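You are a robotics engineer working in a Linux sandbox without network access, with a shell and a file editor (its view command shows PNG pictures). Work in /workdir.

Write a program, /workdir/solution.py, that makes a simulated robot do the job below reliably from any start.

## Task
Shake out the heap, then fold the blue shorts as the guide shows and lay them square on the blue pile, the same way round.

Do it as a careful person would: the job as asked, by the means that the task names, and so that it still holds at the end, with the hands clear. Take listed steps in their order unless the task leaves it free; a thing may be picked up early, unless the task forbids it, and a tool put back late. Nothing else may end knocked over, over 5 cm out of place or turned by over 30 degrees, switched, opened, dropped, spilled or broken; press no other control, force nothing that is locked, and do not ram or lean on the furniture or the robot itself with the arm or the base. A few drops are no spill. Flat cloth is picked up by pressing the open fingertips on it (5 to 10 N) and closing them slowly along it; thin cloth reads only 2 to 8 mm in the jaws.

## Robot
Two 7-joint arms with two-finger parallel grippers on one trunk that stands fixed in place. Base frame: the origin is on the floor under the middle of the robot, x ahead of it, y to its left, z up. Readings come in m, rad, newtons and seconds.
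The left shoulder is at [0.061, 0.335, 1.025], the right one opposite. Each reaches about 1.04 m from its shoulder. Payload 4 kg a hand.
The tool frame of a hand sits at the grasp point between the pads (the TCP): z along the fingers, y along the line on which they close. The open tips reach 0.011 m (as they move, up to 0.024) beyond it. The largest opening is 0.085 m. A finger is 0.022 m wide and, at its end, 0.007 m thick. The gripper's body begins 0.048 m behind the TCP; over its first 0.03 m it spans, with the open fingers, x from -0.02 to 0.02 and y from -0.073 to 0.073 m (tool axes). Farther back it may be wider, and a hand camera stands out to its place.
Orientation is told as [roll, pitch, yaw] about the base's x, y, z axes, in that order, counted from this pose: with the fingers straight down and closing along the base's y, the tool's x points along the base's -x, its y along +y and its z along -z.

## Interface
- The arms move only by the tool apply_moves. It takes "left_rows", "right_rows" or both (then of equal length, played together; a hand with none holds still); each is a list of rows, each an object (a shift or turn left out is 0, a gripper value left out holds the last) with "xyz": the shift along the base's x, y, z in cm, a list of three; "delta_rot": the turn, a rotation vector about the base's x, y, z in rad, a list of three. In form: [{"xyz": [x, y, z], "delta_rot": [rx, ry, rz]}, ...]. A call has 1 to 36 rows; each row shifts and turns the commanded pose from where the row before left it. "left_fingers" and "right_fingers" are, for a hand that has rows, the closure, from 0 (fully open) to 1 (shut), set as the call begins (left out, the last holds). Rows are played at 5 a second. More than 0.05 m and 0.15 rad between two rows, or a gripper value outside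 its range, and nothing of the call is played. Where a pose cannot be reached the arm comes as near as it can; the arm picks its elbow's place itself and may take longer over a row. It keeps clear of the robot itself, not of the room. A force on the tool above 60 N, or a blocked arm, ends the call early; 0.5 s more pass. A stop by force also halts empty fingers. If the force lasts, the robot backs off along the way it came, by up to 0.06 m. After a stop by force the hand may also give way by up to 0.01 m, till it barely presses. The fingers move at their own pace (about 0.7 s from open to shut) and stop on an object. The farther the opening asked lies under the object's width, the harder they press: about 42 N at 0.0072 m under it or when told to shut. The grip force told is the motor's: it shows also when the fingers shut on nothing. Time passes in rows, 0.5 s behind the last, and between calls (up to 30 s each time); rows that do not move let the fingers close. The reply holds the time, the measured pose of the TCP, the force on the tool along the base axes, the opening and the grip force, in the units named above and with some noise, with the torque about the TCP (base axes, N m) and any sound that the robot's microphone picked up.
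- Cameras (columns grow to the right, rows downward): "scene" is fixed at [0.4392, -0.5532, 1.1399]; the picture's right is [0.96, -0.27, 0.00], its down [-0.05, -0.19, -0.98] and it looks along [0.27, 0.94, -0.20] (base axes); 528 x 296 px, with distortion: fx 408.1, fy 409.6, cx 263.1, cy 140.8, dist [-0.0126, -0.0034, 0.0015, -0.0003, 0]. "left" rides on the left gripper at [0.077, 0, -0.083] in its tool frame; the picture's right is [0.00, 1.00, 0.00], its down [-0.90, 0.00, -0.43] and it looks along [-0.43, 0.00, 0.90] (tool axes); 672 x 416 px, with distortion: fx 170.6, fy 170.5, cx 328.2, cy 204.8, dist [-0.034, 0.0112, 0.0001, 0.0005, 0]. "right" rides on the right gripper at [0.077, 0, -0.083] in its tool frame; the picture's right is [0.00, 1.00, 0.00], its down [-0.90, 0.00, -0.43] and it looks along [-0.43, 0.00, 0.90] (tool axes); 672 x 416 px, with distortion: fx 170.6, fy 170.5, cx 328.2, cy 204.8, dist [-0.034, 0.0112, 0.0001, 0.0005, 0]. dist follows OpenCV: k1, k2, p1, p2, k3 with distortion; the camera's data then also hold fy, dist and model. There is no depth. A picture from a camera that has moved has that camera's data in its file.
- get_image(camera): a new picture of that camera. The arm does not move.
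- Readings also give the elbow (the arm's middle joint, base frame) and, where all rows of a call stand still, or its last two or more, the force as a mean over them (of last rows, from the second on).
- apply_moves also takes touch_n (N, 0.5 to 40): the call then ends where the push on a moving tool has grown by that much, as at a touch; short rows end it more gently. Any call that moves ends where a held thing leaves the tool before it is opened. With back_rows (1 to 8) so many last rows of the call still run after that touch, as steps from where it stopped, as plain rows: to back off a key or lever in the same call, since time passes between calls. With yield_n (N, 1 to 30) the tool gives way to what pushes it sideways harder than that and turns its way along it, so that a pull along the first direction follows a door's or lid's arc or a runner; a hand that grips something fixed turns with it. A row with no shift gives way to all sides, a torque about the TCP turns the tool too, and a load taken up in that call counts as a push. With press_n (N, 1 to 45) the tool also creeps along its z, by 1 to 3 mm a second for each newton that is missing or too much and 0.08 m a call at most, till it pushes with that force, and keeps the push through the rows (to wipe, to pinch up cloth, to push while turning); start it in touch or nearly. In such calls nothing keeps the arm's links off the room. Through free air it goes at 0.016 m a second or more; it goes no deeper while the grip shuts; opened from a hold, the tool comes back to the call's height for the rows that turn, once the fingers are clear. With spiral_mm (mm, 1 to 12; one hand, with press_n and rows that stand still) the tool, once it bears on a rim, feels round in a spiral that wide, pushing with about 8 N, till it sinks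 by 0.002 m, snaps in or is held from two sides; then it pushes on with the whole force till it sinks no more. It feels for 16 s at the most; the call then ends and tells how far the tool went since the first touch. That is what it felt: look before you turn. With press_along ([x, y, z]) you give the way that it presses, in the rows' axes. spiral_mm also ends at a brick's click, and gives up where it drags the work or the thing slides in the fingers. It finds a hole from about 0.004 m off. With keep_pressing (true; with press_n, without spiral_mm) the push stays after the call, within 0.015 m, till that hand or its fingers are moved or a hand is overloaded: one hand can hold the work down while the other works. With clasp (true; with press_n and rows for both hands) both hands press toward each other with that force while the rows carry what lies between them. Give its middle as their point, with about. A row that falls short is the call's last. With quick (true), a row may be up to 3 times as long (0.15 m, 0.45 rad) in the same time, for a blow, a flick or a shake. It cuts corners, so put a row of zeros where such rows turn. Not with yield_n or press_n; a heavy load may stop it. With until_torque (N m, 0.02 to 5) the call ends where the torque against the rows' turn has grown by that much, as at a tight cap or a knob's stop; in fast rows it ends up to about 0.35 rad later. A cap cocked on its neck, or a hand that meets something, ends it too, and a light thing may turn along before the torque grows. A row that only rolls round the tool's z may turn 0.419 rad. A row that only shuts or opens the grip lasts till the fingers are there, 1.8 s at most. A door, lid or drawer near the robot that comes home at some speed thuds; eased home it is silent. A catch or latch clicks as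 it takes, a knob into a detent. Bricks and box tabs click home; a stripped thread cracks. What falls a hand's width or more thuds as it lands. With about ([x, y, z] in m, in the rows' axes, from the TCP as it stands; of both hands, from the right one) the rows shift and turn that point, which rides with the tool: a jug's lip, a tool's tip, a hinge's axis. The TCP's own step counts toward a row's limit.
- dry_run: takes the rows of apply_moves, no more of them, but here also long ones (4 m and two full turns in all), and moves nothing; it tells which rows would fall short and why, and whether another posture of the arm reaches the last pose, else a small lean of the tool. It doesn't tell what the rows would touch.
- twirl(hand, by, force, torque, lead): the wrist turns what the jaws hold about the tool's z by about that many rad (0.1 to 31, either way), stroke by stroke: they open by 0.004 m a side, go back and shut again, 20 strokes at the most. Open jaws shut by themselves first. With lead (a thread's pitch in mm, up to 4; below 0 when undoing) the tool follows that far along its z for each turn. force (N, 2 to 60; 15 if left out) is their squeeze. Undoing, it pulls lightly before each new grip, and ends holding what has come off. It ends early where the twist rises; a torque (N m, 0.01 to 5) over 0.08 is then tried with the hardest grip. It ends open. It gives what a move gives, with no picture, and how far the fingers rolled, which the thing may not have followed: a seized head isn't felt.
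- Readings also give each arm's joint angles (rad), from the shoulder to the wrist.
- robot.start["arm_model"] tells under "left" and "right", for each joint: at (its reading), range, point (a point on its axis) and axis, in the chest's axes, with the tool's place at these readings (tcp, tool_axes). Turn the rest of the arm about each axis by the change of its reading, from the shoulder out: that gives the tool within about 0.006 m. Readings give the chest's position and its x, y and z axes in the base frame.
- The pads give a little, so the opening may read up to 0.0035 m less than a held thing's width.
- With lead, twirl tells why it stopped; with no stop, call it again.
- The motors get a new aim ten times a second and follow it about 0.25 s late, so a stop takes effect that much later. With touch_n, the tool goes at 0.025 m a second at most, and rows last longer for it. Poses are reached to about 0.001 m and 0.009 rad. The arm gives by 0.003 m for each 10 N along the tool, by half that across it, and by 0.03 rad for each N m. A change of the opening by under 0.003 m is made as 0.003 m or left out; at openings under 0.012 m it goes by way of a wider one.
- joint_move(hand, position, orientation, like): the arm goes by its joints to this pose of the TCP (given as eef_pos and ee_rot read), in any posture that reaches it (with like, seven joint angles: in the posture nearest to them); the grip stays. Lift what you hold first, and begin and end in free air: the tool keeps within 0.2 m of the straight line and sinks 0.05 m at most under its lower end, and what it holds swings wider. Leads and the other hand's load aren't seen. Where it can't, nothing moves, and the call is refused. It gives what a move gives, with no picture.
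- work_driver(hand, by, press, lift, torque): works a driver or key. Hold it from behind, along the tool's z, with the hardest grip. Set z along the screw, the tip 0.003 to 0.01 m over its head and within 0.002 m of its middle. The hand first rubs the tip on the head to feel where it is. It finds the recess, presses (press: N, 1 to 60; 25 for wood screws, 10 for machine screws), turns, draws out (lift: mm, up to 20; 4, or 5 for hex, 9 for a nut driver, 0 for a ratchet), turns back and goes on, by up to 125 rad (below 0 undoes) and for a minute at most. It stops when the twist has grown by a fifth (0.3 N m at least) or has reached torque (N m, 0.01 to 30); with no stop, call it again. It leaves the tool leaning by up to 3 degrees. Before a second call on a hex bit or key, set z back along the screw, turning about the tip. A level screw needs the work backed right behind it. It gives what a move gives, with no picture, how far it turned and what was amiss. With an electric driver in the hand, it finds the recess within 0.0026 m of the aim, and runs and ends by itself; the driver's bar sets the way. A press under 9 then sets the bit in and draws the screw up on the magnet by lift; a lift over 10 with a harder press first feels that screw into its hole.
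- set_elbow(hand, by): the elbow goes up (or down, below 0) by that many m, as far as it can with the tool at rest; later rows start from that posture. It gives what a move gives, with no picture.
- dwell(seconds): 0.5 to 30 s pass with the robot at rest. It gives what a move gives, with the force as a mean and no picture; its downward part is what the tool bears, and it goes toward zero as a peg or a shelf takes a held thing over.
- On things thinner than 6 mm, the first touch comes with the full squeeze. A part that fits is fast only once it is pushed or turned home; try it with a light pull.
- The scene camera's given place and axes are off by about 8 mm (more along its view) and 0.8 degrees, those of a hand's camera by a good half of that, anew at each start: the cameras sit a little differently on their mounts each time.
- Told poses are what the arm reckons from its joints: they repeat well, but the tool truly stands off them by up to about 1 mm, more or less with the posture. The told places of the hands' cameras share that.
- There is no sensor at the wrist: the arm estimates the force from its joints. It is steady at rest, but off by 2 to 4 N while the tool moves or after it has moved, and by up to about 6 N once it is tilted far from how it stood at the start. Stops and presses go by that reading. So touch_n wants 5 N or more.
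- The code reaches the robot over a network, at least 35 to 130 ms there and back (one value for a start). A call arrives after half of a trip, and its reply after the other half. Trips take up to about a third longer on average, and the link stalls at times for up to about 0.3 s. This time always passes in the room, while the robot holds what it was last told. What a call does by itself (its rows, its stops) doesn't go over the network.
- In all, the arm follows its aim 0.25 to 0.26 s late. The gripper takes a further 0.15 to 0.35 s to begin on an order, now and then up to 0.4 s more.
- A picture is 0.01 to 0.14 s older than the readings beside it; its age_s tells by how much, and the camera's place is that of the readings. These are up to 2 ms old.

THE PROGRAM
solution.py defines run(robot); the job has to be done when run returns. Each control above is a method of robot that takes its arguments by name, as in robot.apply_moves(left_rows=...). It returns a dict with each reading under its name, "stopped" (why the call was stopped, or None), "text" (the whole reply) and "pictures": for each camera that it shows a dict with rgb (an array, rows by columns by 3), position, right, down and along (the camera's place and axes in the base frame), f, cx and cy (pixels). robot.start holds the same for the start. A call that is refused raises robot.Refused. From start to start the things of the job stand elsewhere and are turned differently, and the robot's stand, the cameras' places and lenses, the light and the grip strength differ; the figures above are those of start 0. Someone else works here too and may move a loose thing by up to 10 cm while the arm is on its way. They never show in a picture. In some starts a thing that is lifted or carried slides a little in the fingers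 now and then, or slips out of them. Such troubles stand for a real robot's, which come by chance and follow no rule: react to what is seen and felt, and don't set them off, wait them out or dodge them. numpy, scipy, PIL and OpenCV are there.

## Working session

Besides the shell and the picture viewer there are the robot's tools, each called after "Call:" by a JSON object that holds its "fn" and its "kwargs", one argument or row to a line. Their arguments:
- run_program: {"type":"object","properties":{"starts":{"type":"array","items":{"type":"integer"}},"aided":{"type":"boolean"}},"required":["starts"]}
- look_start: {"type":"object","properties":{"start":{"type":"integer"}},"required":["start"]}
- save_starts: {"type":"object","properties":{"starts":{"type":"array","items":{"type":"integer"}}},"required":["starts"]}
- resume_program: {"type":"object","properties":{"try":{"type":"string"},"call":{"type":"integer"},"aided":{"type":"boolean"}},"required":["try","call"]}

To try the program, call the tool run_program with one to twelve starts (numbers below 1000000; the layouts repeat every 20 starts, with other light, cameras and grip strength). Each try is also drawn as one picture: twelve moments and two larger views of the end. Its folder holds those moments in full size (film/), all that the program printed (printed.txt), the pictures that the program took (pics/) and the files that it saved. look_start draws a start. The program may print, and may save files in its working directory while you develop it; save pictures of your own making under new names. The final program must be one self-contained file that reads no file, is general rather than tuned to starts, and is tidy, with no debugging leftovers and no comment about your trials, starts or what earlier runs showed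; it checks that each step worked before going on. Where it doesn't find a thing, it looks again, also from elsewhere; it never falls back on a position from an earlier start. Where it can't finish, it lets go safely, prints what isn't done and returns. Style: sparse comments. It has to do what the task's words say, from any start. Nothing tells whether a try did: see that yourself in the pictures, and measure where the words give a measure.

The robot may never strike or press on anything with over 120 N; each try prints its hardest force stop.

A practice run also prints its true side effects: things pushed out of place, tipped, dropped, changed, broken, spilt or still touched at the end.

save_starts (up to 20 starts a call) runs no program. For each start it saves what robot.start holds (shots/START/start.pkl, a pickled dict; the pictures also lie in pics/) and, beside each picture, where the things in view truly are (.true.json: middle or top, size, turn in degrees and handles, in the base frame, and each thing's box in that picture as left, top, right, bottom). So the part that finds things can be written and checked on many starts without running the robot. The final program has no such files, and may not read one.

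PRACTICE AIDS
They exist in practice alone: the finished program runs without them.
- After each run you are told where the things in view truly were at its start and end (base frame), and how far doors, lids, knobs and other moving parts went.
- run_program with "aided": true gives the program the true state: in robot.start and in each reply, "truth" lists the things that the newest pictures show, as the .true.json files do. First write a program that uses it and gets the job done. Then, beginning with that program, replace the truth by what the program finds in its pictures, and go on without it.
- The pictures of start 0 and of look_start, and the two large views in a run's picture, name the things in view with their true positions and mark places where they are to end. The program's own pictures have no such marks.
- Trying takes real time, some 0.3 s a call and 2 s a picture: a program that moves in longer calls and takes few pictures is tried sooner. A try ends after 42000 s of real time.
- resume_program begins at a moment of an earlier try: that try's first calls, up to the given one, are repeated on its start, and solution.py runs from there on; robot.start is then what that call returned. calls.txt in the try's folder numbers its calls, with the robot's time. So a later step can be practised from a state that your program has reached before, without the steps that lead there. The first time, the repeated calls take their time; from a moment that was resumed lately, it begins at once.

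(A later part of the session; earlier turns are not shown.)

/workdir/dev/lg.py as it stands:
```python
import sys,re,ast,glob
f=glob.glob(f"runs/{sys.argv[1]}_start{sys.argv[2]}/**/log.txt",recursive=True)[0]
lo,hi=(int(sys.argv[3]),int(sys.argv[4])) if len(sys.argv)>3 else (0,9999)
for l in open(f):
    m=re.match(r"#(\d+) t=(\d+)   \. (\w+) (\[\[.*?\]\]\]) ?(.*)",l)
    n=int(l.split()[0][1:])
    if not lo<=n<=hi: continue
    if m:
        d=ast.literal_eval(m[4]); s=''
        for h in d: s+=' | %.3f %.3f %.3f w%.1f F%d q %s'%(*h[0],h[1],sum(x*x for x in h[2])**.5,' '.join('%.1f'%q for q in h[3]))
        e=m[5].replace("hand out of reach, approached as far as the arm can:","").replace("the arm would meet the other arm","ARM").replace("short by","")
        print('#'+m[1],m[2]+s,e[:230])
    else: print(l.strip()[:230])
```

Call:
{"fn": "run_program", "kwargs": {
  "starts": [0,1,2,3,4,5,6,7,8,9,10,11],
  "aided": true
}}

```text
start 0: the program ran to its end; ended at 225 s after 99 calls; force stops 0; side effects: none; picture: runs/027_start0/film.png
truly, at the start (base frame, m): blue shorts middle [0.641, 0.435, 0.767], its own corners (two of the hem, then the upper outer ends) [[0.619, 0.484, 0.736], [0.604, 0.354, 0.736], [0.617, 0.365, 0.763], [0.591, 0.42, 0.737]], the middle of its top edge [0.672, 0.358, 0.803], 21% lying open; folded blue shorts middle [0.688, -0.013, 0.759], turned -66.0 degrees; folded blue shorts middle [0.669, -0.005, 0.743], turned -67.0 degrees
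truly, at the end (base frame, m): blue shorts middle [0.673, -0.002, 0.777], its own corners (two of the hem, then the upper outer ends) [[0.807, -0.091, 0.779], [0.796, -0.133, 0.776], [0.833, 0.0, 0.79], [0.823, 0.005, 0.77]], the middle of its top edge [0.765, 0.174, 0.773], 31% lying open; folded blue shorts middle [0.688, -0.013, 0.759], turned -66.0 degrees; folded blue shorts middle [0.669, -0.005, 0.743], turned -67.0 degrees
#0 t=0 0 {'finish': 1.0, 'gap1': 0.05, 'left': 0.025} begin pick_up take shake_out @116(0.57) spread @138(0.91) fold_legs @177(0.48) fold_onto_pile smooth @225 | OK real 2960

start 1: the program ran to its end; ended at 351 s after 145 calls; force stops 0; side effects: keep shorts is still touched; picture: runs/027_start1/film.png
truly, at the start (base frame, m): blue shorts middle [0.641, 0.435, 0.767], its own corners (two of the hem, then the upper outer ends) [[0.62, 0.484, 0.736], [0.604, 0.354, 0.736], [0.617, 0.365, 0.763], [0.591, 0.42, 0.737]], the middle of its top edge [0.672, 0.358, 0.803], 21% lying open; folded blue shorts middle [0.639, -0.03, 0.759], turned -91.0 degrees; folded blue shorts middle [0.628, -0.035, 0.743], turned -92.0 degrees
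truly, at the end (base frame, m): blue shorts middle [0.567, -0.447, 1.108], its own corners (two of the hem, then the upper outer ends) [[0.545, -0.138, 1.311], [0.535, -0.707, 1.304], [0.574, -0.633, 0.899], [0.563, -0.297, 0.878]], the middle of its top edge [0.54, -0.471, 0.894], 16% lying open
#0 t=0 1 {'finish': 1.45, 'gap1': 0.05, 'left': 0.015} begin pick_up take shake_out @117(0.56) hang_by @147(0.73) spread @172(0.90) fold_legs @204(0.86) spread @229(0.79) spread @250(0.79) hang_by @280(0.69) take shake_out @338(0.59) hang_by | LACK real 4503

start 2: the program ran to its end; ended at 215 s after 95 calls; force stops 0; side effects: none; picture: runs/027_start2/film.png
truly, at the start (base frame, m): blue shorts middle [0.641, 0.435, 0.767], its own corners (two of the hem, then the upper outer ends) [[0.62, 0.484, 0.736], [0.604, 0.354, 0.736], [0.617, 0.365, 0.763], [0.591, 0.42, 0.737]], the middle of its top edge [0.672, 0.358, 0.803], 21% lying open; folded blue shorts middle [0.668, 0.08, 0.759], turned -83.0 degrees; folded blue shorts middle [0.659, 0.079, 0.743], turned -84.0 degrees
truly, at the end (base frame, m): blue shorts middle [0.654, 0.098, 0.776], its own corners (two of the hem, then the upper outer ends) [[0.762, -0.031, 0.771], [0.723, -0.036, 0.769], [0.808, 0.072, 0.788], [0.802, 0.061, 0.773]], the middle of its top edge [0.785, 0.237, 0.77], 31% lying open; folded blue shorts middle [0.668, 0.08, 0.759], turned -83.0 degrees; folded blue shorts middle [0.659, 0.079, 0.743], turned -84.0 degrees
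#0 t=0 2 {'finish': 1.0, 'gap1': 0.038, 'left': 0.032} begin pick_up take shake_out @108(0.61) spread @130(0.92) fold_legs @166(0.48) fold_onto_pile smooth @214 | OK real 2771

start 3: the program ran to its end; ended at 215 s after 96 calls; force stops 0; side effects: none; picture: runs/027_start3/film.png
truly, at the start (base frame, m): blue shorts middle [0.641, 0.435, 0.767], its own corners (two of the hem, then the upper outer ends) [[0.619, 0.484, 0.736], [0.604, 0.354, 0.736], [0.617, 0.365, 0.763], [0.591, 0.42, 0.737]], the middle of its top edge [0.672, 0.358, 0.803], 21% lying open; folded blue shorts middle [0.653, -0.045, 0.759], turned -97.0 degrees; folded blue shorts middle [0.642, -0.041, 0.743], turned -98.0 degrees
truly, at the end (base frame, m): blue shorts middle [0.639, -0.031, 0.78], its own corners (two of the hem, then the upper outer ends) [[0.726, -0.169, 0.773], [0.673, -0.181, 0.771], [0.761, -0.071, 0.792], [0.753, -0.089, 0.769]], the middle of its top edge [0.789, -0.044, 0.776], 30% lying open; folded blue shorts middle [0.653, -0.045, 0.759], turned -98.0 degrees; folded blue shorts middle [0.643, -0.041, 0.743], turned -99.0 degrees
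#0 t=0 3 {'finish': 1.45, 'gap1': 0.038, 'left': 0.025} begin pick_up take shake_out @113(0.57) spread @134(0.88) fold_legs @169(0.48) fold_onto_pile smooth @214 | OK real 2764

start 4: the program ran to its end; ended at 353 s after 149 calls; force stops 0; side effects: keep shorts is still touched; picture: runs/027_start4/film.png
truly, at the start (base frame, m): blue shorts middle [0.641, 0.435, 0.767], its own corners (two of the hem, then the upper outer ends) [[0.619, 0.484, 0.736], [0.604, 0.354, 0.736], [0.617, 0.365, 0.763], [0.591, 0.42, 0.737]], the middle of its top edge [0.672, 0.358, 0.803], 21% lying open; folded blue shorts middle [0.658, -0.049, 0.759], turned -99.0 degrees; folded blue shorts middle [0.649, -0.044, 0.743], turned -100.0 degrees
truly, at the end (base frame, m): blue shorts middle [0.683, 0.556, 0.78], its own corners (two of the hem, then the upper outer ends) [[0.673, 0.327, 0.739], [0.601, 0.435, 0.736], [0.582, 0.678, 0.819], [0.616, 0.68, 0.79]], the middle of its top edge [0.705, 0.698, 0.95], 30% lying open; folded blue shorts middle [0.658, -0.049, 0.759], turned -99.0 degrees; shorts folding guide middle [1.1, 0.343, 0.868], turned -88.0 degrees
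#0 t=0 4 {'finish': 1.0, 'gap1': 0.05, 'left': 0.015} begin pick_up take shake_out @110(0.49) take shake_out #50 t=126 TROUBLE the cloth left the fingers recover @129(0.19) pick_up take shake_out @182(0.54) hang_by @213(0.54) take shake_out @262(0.56) hang_by @291(0.79) spread @312(0.87) fold_legs #145 t=335 TROUBLE the cloth left the fingers recover shake_out | LACK real 4725

start 5: the program ran to its end; ended at 352 s after 144 calls; force stops 0; side effects: none; picture: runs/027_start5/film.png
truly, at the start (base frame, m): blue shorts middle [0.641, 0.435, 0.767], its own corners (two of the hem, then the upper outer ends) [[0.619, 0.484, 0.736], [0.604, 0.354, 0.736], [0.617, 0.365, 0.763], [0.591, 0.42, 0.737]], the middle of its top edge [0.672, 0.358, 0.803], 21% lying open; folded blue shorts middle [0.667, 0.056, 0.759], turned -82.0 degrees; folded blue shorts middle [0.659, 0.055, 0.743], turned -83.0 degrees
truly, at the end (base frame, m): blue shorts middle [0.656, 0.067, 0.777], its own corners (two of the hem, then the upper outer ends) [[0.756, -0.082, 0.771], [0.717, -0.097, 0.768], [0.8, 0.046, 0.793], [0.805, 0.037, 0.778]], the middle of its top edge [0.786, 0.219, 0.772], 31% lying open; folded blue shorts middle [0.668, 0.055, 0.759], turned -82.0 degrees; folded blue shorts middle [0.659, 0.055, 0.743], turned -83.0 degrees; shorts folding guide middle [1.072, 0.206, 0.868], turned -84.0 degrees
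#0 t=0 5 {'finish': 1.45, 'gap1': 0.05, 'left': 0.032} begin pick_up take shake_out @116(0.53) take shake_out @171(0.44) take shake_out @228(0.57) hang_by @258(0.74) spread @281(0.91) fold_legs @318(0.48) fold_onto_pile smooth | LACK real 4656

start 6: the program ran to its end; ended at 220 s after 95 calls; force stops 0; side effects: none; picture: runs/027_start6/film.png
truly, at the start (base frame, m): blue shorts middle [0.641, 0.435, 0.767], its own corners (two of the hem, then the upper outer ends) [[0.62, 0.484, 0.736], [0.604, 0.354, 0.736], [0.617, 0.365, 0.763], [0.591, 0.42, 0.737]], the middle of its top edge [0.672, 0.358, 0.803], 21% lying open; folded blue shorts middle [0.682, -0.024, 0.759], turned -81.0 degrees; folded blue shorts middle [0.673, -0.023, 0.743], turned -82.0 degrees
truly, at the end (base frame, m): blue shorts middle [0.665, -0.01, 0.777], its own corners (two of the hem, then the upper outer ends) [[0.765, -0.142, 0.778], [0.737, -0.175, 0.773], [0.812, -0.058, 0.784], [0.81, -0.026, 0.769]], the middle of its top edge [0.796, 0.128, 0.776], 31% lying open; folded blue shorts middle [0.682, -0.024, 0.759], turned -81.0 degrees; folded blue shorts middle [0.674, -0.023, 0.743], turned -82.0 degrees
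#0 t=0 6 {'finish': 1.0, 'gap1': 0.038, 'left': 0.025} begin pick_up take shake_out @111(0.56) spread @134(0.90) fold_legs @170(0.48) fold_onto_pile smooth @219 | OK real 2905

start 7: the program ran to its end; ended at 356 s after 150 calls; force stops 0; side effects: keep shorts is still touched; picture: runs/027_start7/film.png
truly, at the start (base frame, m): blue shorts middle [0.641, 0.435, 0.767], its own corners (two of the hem, then the upper outer ends) [[0.619, 0.484, 0.736], [0.604, 0.354, 0.736], [0.617, 0.365, 0.763], [0.591, 0.42, 0.737]], the middle of its top edge [0.672, 0.358, 0.803], 21% lying open; folded blue shorts middle [0.668, 0.022, 0.759], turned -94.0 degrees; folded blue shorts middle [0.656, 0.02, 0.743], turned -95.0 degrees
truly, at the end (base frame, m): blue shorts middle [0.351, -0.492, 0.779], its own corners (two of the hem, then the upper outer ends) [[0.335, -0.194, 1.005], [0.355, -0.41, 0.412], [0.25, -0.627, 0.676], [0.328, -0.604, 0.997]], the middle of its top edge [0.312, -0.609, 0.857], 12% lying open
#0 t=0 7 {'finish': 1.45, 'gap1': 0.038, 'left': 0.015} begin pick_up take shake_out @110(0.58) spread @137(0.91) fold_legs @172(0.53) fold_onto_pile pick_up take #81 t=182 TROUBLE a pinch caught no cloth recover @186(0.53) spread @210(0.56) pick_up take shake_out @262(0.54) hang_by @294(0.69) take shake_out | LACK real 4725

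start 8: the program ran to its end; ended at 351 s after 152 calls; force stops 0; side effects: none; picture: runs/027_start8/film.png
truly, at the start (base frame, m): blue shorts middle [0.641, 0.435, 0.767], its own corners (two of the hem, then the upper outer ends) [[0.619, 0.484, 0.736], [0.604, 0.354, 0.736], [0.617, 0.365, 0.763], [0.591, 0.42, 0.737]], the middle of its top edge [0.672, 0.358, 0.803], 21% lying open; folded blue shorts middle [0.67, 0.033, 0.759], turned -88.0 degrees; folded blue shorts middle [0.659, 0.029, 0.743], turned -89.0 degrees
truly, at the end (base frame, m): blue shorts middle [0.756, -0.328, 0.745], its own corners (two of the hem, then the upper outer ends) [[0.831, -0.676, 0.761], [0.774, -0.077, 0.75], [0.646, -0.13, 0.737], [0.542, -0.44, 0.765]], the middle of its top edge [0.577, -0.298, 0.739], 57% lying open; folded blue shorts middle [0.67, 0.033, 0.759], turned -88.0 degrees; folded blue shorts middle [0.659, 0.029, 0.743], turned -89.0 degrees
#0 t=0 8 {'finish': 1.0, 'gap1': 0.05, 'left': 0.032} begin pick_up take shake_out @111(0.47) take shake_out @162(0.51) hang_by @189(0.64) hang_by @215(0.66) pick_up take shake_out @268(0.42) pick_up take shake_out @320(0.59) hang_by @350(0.57) take | LACK real 4549

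start 9: the program ran to its end; ended at 309 s after 138 calls; force stops 0; side effects: none; picture: runs/027_start9/film.png
truly, at the start (base frame, m): blue shorts middle [0.641, 0.435, 0.767], its own corners (two of the hem, then the upper outer ends) [[0.619, 0.484, 0.736], [0.604, 0.354, 0.736], [0.617, 0.365, 0.763], [0.591, 0.42, 0.737]], the middle of its top edge [0.672, 0.358, 0.803], 21% lying open; folded blue shorts middle [0.662, -0.026, 0.759], turned -85.0 degrees; folded blue shorts middle [0.653, -0.028, 0.743], turned -86.0 degrees
truly, at the end (base frame, m): blue shorts middle [0.648, -0.012, 0.777], its own corners (two of the hem, then the upper outer ends) [[0.753, -0.133, 0.784], [0.714, -0.157, 0.776], [0.786, -0.064, 0.797], [0.786, -0.062, 0.776]], the middle of its top edge [0.788, 0.12, 0.77], 29% lying open; folded blue shorts middle [0.662, -0.026, 0.759], turned -85.0 degrees; folded blue shorts middle [0.653, -0.028, 0.743], turned -86.0 degrees
#0 t=0 9 {'finish': 1.45, 'gap1': 0.05, 'left': 0.025} begin pick_up take shake_out @120(0.58) hang_by @150(0.69) spread @171(0.88) fold_legs @200(0.84) spread @223(0.87) fold_legs @261(0.47) fold_onto_pile smooth @309 | OK real 4030

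start 10: the program ran to its end; ended at 356 s after 145 calls; force stops 0; side effects: keep shorts is still touched; picture: runs/027_start10/film.png
truly, at the start (base frame, m): blue shorts middle [0.641, 0.435, 0.767], its own corners (two of the hem, then the upper outer ends) [[0.62, 0.484, 0.736], [0.604, 0.354, 0.736], [0.617, 0.365, 0.763], [0.591, 0.42, 0.737]], the middle of its top edge [0.672, 0.358, 0.803], 21% lying open; folded blue shorts middle [0.664, -0.012, 0.759], turned -76.0 degrees; folded blue shorts middle [0.653, -0.009, 0.743], turned -77.0 degrees
truly, at the end (base frame, m): blue shorts middle [0.343, -0.509, 0.882], its own corners (two of the hem, then the upper outer ends) [[0.345, -0.161, 0.989], [0.331, -0.586, 0.639], [0.335, -0.786, 0.946], [0.361, -0.511, 0.73]], the middle of its top edge [0.359, -0.657, 0.835], 15% lying open; folded blue shorts middle [0.664, -0.012, 0.759], turned -76.0 degrees; folded blue shorts middle [0.653, -0.009, 0.743], turned -77.0 degrees
#0 t=0 10 {'finish': 1.0, 'gap1': 0.038, 'left': 0.015} begin pick_up take shake_out @111(0.57) take shake_out @167(0.58) hang_by @198(0.71) spread @222(0.89) fold_legs @262(0.53) fold_onto_pile smooth @305 take_off_pile shake_out | LACK real 4535

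start 11: the program ran to its end; ended at 353 s after 153 calls; force stops 0; side effects: keep shorts is still touched; picture: runs/027_start11/film.png
truly, at the start (base frame, m): blue shorts middle [0.641, 0.435, 0.767], its own corners (two of the hem, then the upper outer ends) [[0.62, 0.484, 0.736], [0.604, 0.354, 0.736], [0.617, 0.365, 0.763], [0.591, 0.42, 0.737]], the middle of its top edge [0.672, 0.358, 0.803], 21% lying open; folded blue shorts middle [0.682, -0.007, 0.759], turned -93.0 degrees; folded blue shorts middle [0.67, -0.01, 0.743], turned -94.0 degrees
truly, at the end (base frame, m): blue shorts middle [0.696, -0.329, 0.743], its own corners (two of the hem, then the upper outer ends) [[0.917, -0.087, 0.748], [0.946, -0.57, 0.751], [0.48, -0.508, 0.75], [0.469, -0.165, 0.745]], the middle of its top edge [0.458, -0.333, 0.757], 85% lying open; folded blue shorts middle [0.682, -0.008, 0.759], turned -93.0 degrees; folded blue shorts middle [0.67, -0.01, 0.743], turned -94.0 degrees
#0 t=0 11 {'finish': 1.45, 'gap1': 0.038, 'left': 0.032} begin pick_up take shake_out @115(0.59) spread @137(0.89) fold_legs @174(0.53) fold_onto_pile smooth @220 take_off_pile shake_out @277(0.50) hang_by @307(0.76) spread @331(0.90) fold_legs | LACK real 4625
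```

```bash
cd /workdir; python3 dev/tv.py 027 '*:placed' 0.46,0.90,-0.26,0.32 0.0011 3 0.78; for k in 0 1 2 3 4 5 6 7 8 9 10 11; do echo == $k; python3 dev/lg.py 027 $k | grep -A1 -E " (fold2|placed|hang2) p" | grep -v "^--" | grep -v " | " | cut -c1-250; done
```

```text
== 0
#76 t=177 fold2 p18 [0.591, -0.212, 4.142] [[0.594, -0.216, 4.109], [[0.448, -0.424], [0.671, -0.577]]] [[0.002, 0.005], -0.033, 0.828, [-0.002, 0.268], [27, 0, -1, 1, 0, 7], 0.03]
#76 t=177     true [[0.545, -0.74, 0.737], [0.579, -0.74, 0.748], [0.757, -0.298, 0.759], [0.734, -0.312, 0.748]] [0.6, -0.195, 0.746] 0.48 0.767
#82 t=191 hang2 p19 0.214 [6.5, 8.4]
#82 t=191     true [[0.846, -0.059, 0.883], [0.826, -0.104, 0.906], [0.901, 0.04, 0.851], [0.855, 0.027, 0.846]] [0.814, 0.199, 0.834] 0.14 1.097
#99 t=225 placed p23 [0.008, -0.013, -0.008, -0.015, -0.006, -0.005, -0.002, 0.002] 0.975
#99 t=225     true [[0.807, -0.091, 0.779], [0.796, -0.133, 0.776], [0.833, 0.0, 0.79], [0.823, 0.005, 0.77]] [0.765, 0.174, 0.773] 0.31 0.799
== 1
== 2
#74 t=166 fold2 p18 [0.593, -0.122, 4.142] [[0.596, -0.126, 4.092], [[0.451, -0.335], [0.667, -0.489]]] [[0.002, 0.005], -0.05, 0.827, [0.003, 0.268], [18, 0, -2, 2, 1, 3], 0.021]
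#74 t=166     true [[0.547, -0.66, 0.743], [0.577, -0.642, 0.753], [0.747, -0.212, 0.767], [0.752, -0.229, 0.744]] [0.618, -0.12, 0.737] 0.48 0.768
#80 t=180 hang2 p19 0.209 [8.1, 10.8]
#80 t=180     true [[0.776, -0.021, 0.88], [0.751, -0.038, 0.917], [0.809, 0.074, 0.83], [0.764, 0.059, 0.832]] [0.763, 0.228, 0.822] 0.08 1.095
#95 t=214 placed p23 [0.004, -0.01, -0.003, -0.009, 0.002, -0.005, -0.008, 0.006] 1.0
#95 t=214     true [[0.762, -0.031, 0.771], [0.723, -0.036, 0.769], [0.808, 0.072, 0.788], [0.802, 0.061, 0.773]] [0.785, 0.237, 0.77] 0.31 0.794
== 3
#75 t=169 fold2 p18 [0.494, -0.079, 4.592] [[0.523, -0.068, 4.466], [[0.482, -0.319], [0.72, -0.379]]] [[-0.015, 0.028], -0.126, 0.904, [0.021, 0.267], [None, -6, -3, 0, -1, 5], 0.038]
#75 t=169     true [[0.669, -0.58, 0.737], [0.689, -0.569, 0.748], [0.681, -0.139, 0.784], [0.697, -0.151, 0.768]] [0.71, -0.159, 0.781] 0.48 0.797
#81 t=181 hang2 p19 0.19 [5.6, 7.5]
#81 t=181     true [[0.75, -0.17, 0.866], [0.683, -0.162, 0.912], [0.839, -0.083, 0.867], [0.766, -0.088, 0.852]] [0.813, -0.049, 0.834] 0.13 1.098
#96 t=214 placed p23 [-0.005, -0.015, 0.011, -0.013, -0.001, -0.014, -0.013, 0.006] 0.972
#96 t=214     true [[0.726, -0.169, 0.773], [0.673, -0.181, 0.771], [0.761, -0.071, 0.792], [0.753, -0.089, 0.769]] [0.789, -0.044, 0.776] 0.3 0.813
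== 4
== 5
#131 t=318 fold2 p29 [0.489, -0.08, 4.592] [[0.477, -0.084, 4.562], [[0.433, -0.334], [0.705, -0.375]]] [[0.005, -0.011], -0.03, 0.911, [-0.006, 0.269], [30, 1, -1, 4, 0, 12], 0.031]
#131 t=318     true [[0.686, -0.588, 0.738], [0.697, -0.551, 0.766], [0.652, -0.107, 0.787], [0.657, -0.114, 0.753]] [0.485, -0.067, 0.744] 0.48 0.787
#137 t=330 hang2 p30 0.219 [6.5, 8.3]
#137 t=330     true [[0.792, -0.063, 0.882], [0.769, -0.078, 0.921], [0.861, 0.05, 0.846], [0.813, 0.041, 0.838]] [0.836, 0.217, 0.84] 0.12 1.097
== 6
#74 t=170 fold2 p18 [0.596, -0.208, 4.142] [[0.606, -0.206, 4.094], [[0.457, -0.412], [0.678, -0.569]]] [[-0.007, 0.008], -0.048, 0.9, [-0.002, 0.269], [16, -1, -3, 2, -1, 8], 0.017]
#74 t=170     true [[0.553, -0.735, 0.739], [0.584, -0.734, 0.75], [0.758, -0.301, 0.764], [0.735, -0.301, 0.736]] [0.622, -0.198, 0.744] 0.48 0.774
#80 t=183 hang2 p19 0.215 [7.8, 7.0]
#80 t=183     true [[0.814, -0.121, 0.888], [0.782, -0.149, 0.911], [0.879, -0.037, 0.851], [0.838, -0.013, 0.839]] [0.845, 0.137, 0.84] 0.12 1.096
#95 t=219 placed p23 [-0.002, -0.015, -0.005, -0.009, 0.004, 0.001, 0.004, 0.004] 1.0
#95 t=219     true [[0.765, -0.142, 0.778], [0.737, -0.175, 0.773], [0.812, -0.058, 0.784], [0.81, -0.026, 0.769]] [0.796, 0.128, 0.776] 0.31 0.799
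== 7
#74 t=172 fold2 p18 [0.493, -0.08, 4.592] None [[0.0, 0.004], 0.04, 0.543, [-0.004, 0.309], [None, 1, 29, 1, -1, 35], 0.037]
#74 t=172     true [[0.682, -0.56, 0.748], [0.806, -0.394, 0.751], [0.67, -0.065, 0.779], [0.671, -0.128, 0.771]] [0.493, -0.066, 0.762] 0.53 0.795
== 8
== 9
#117 t=261 fold2 p28 [0.488, -0.08, 4.592] [[0.481, -0.075, 4.569], [[0.444, -0.326], [0.705, -0.364]]] [[-0.004, -0.007], -0.023, 0.849, [-0.001, 0.263], [23, -1, -4, 2, -1, 18], 0.029]
#117 t=261     true [[0.68, -0.567, 0.742], [0.7, -0.55, 0.769], [0.662, -0.109, 0.802], [0.664, -0.104, 0.783]] [0.497, -0.063, 0.74] 0.47 0.802
#123 t=274 hang2 p29 0.208 [7.0, 8.1]
#123 t=274     true [[0.787, -0.117, 0.874], [0.744, -0.125, 0.898], [0.838, -0.055, 0.852], [0.812, -0.055, 0.844]] [0.823, 0.124, 0.84] 0.1 1.098
#138 t=309 placed p33 [-0.002, -0.018, -0.008, -0.011, -0.003, -0.011, -0.013, -0.001] 0.994
#138 t=309     true [[0.753, -0.133, 0.784], [0.714, -0.157, 0.776], [0.786, -0.064, 0.797], [0.786, -0.062, 0.776]] [0.788, 0.12, 0.77] 0.29 0.801
== 10
#110 t=262 fold2 p25 [0.595, -0.205, 4.142] [[0.581, -0.222, 4.124], [[0.456, -0.444], [0.656, -0.578]]] [[0.022, -0.003], -0.017, 0.646, [0.019, 0.26], [52, -1, 52, 0, 0, 0], 0.052]
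#110 t=262     true [[0.551, -0.738, 0.739], [0.683, -0.518, 0.739], [0.765, -0.241, 0.745], [0.732, -0.316, 0.742]] [0.609, -0.193, 0.743] 0.53 0.782
#115 t=275 hang2 p26 0.185 [6.7, 6.7]
#115 t=275     true [[0.74, 0.133, 0.787], [0.753, -0.104, 0.928], [0.761, 0.024, 0.768], [0.756, 0.159, 0.776]] [0.806, 0.175, 0.807] 0.15 1.093
#130 t=305 placed p30 [0.031, 0.033, 0.059, -0.011, -0.004, -0.011, 0.043, -0.005] 0.131
#130 t=305     true [[0.756, 0.148, 0.769], [0.712, -0.108, 0.769], [0.822, 0.034, 0.736], [0.738, 0.152, 0.77]] [0.772, 0.193, 0.781] 0.39 0.799
== 11
#75 t=174 fold2 p18 [0.495, -0.079, 4.592] [[0.529, -0.061, 4.502], [[0.488, -0.312], [0.774, -0.373]]] [[-0.022, 0.032], -0.09, 0.598, [0.012, 0.305], [None, 1, 37, 4, 5, 6], 0.037]
#75 t=174     true [[0.679, -0.56, 0.747], [0.76, -0.411, 0.736], [0.669, -0.04, 0.78], [0.679, -0.111, 0.777]] [0.504, -0.059, 0.742] 0.53 0.793
#81 t=188 hang2 p19 0.237 [8.4, 7.7]
#81 t=188     true [[0.805, 0.098, 0.78], [0.784, -0.147, 1.035], [0.873, 0.047, 0.793], [0.859, 0.151, 0.815]] [0.897, 0.198, 0.885] 0.17 1.098
#96 t=220 placed p23 [0.024, 0.018, 0.099, -0.001, -0.001, 0.002, 0.002, -0.01] 0.163
#96 t=220     true [[0.855, 0.101, 0.742], [0.602, -0.129, 0.787], [0.862, 0.061, 0.758], [0.839, 0.171, 0.757]] [0.793, 0.224, 0.762] 0.36 0.803
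```

View /workdir/v/b.png

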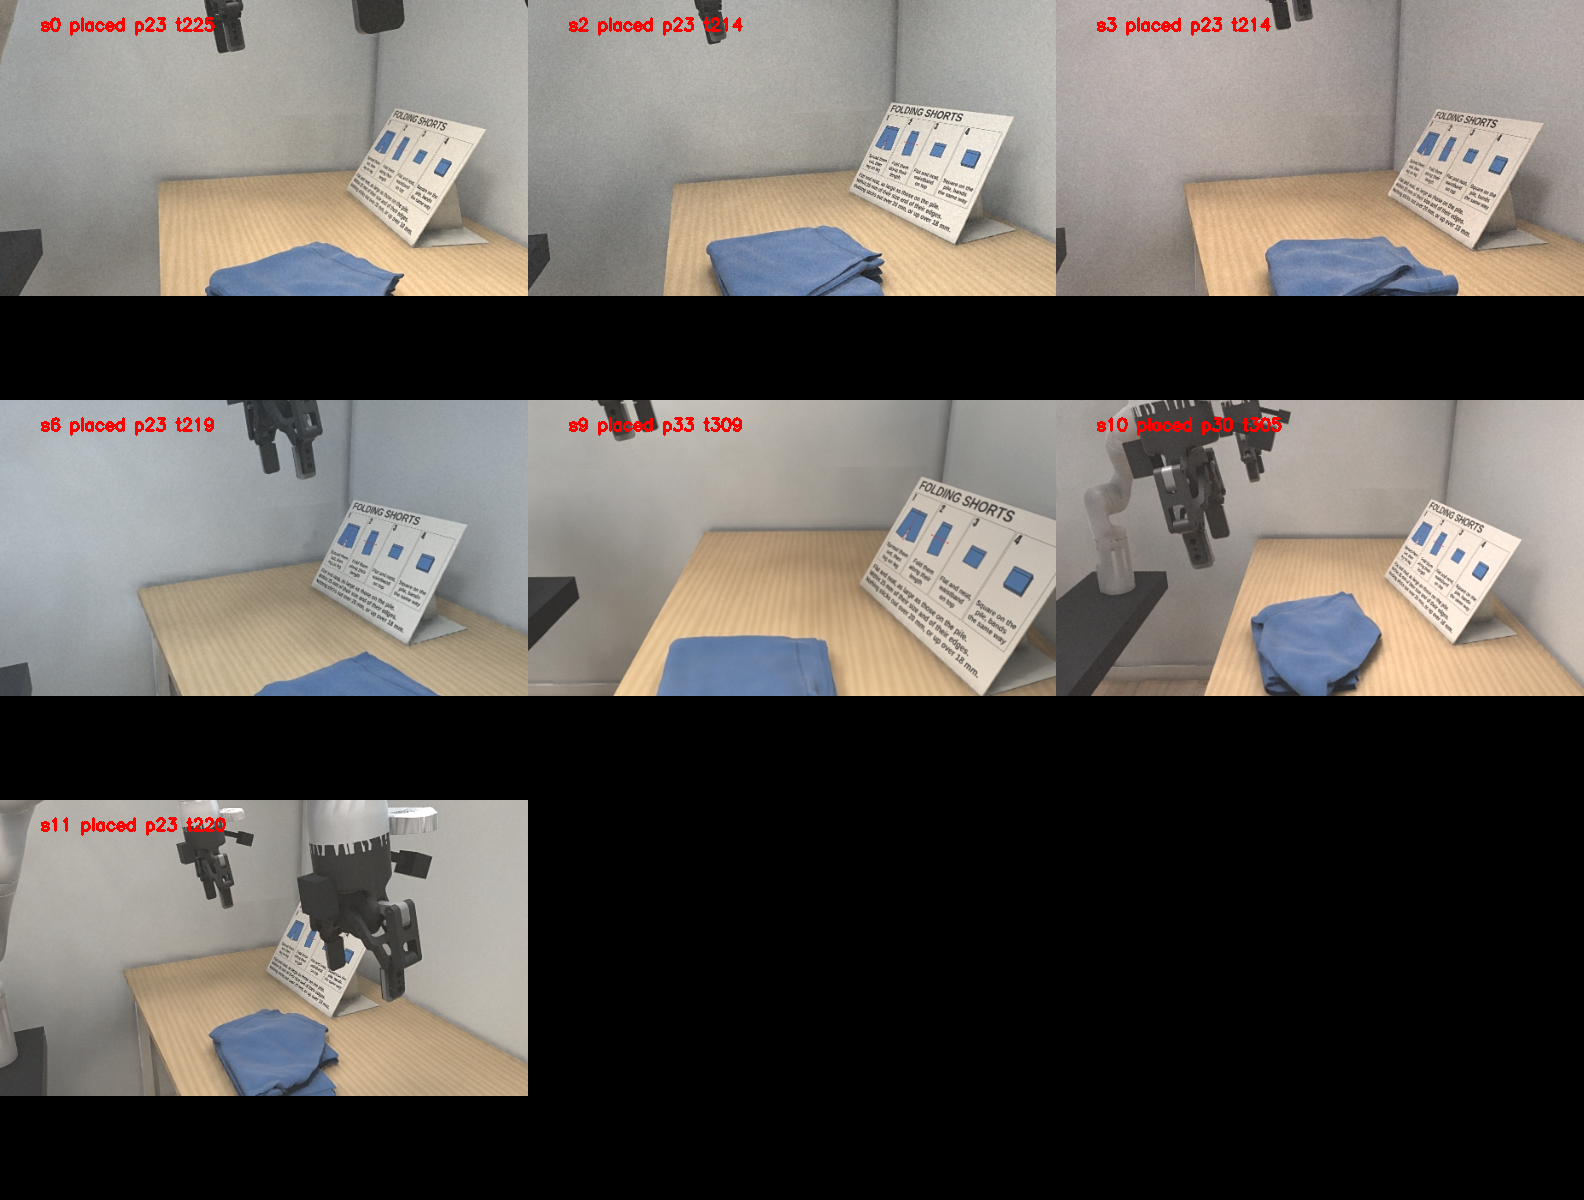

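```bash
cd /workdir; python3 dev/tv.py 027 '0:p22,2:p22,3:p22,6:p22,9:p32,11:p22' 0.46,0.90,-0.26,0.32 0.0011 3 0.78; cp v/b.png v/c.png;  python3 dev/tv.py 027 '*:fold2' 0.38,0.9,-0.78,0.0 0.0015 3 0.74
```

```text
(no output)
```

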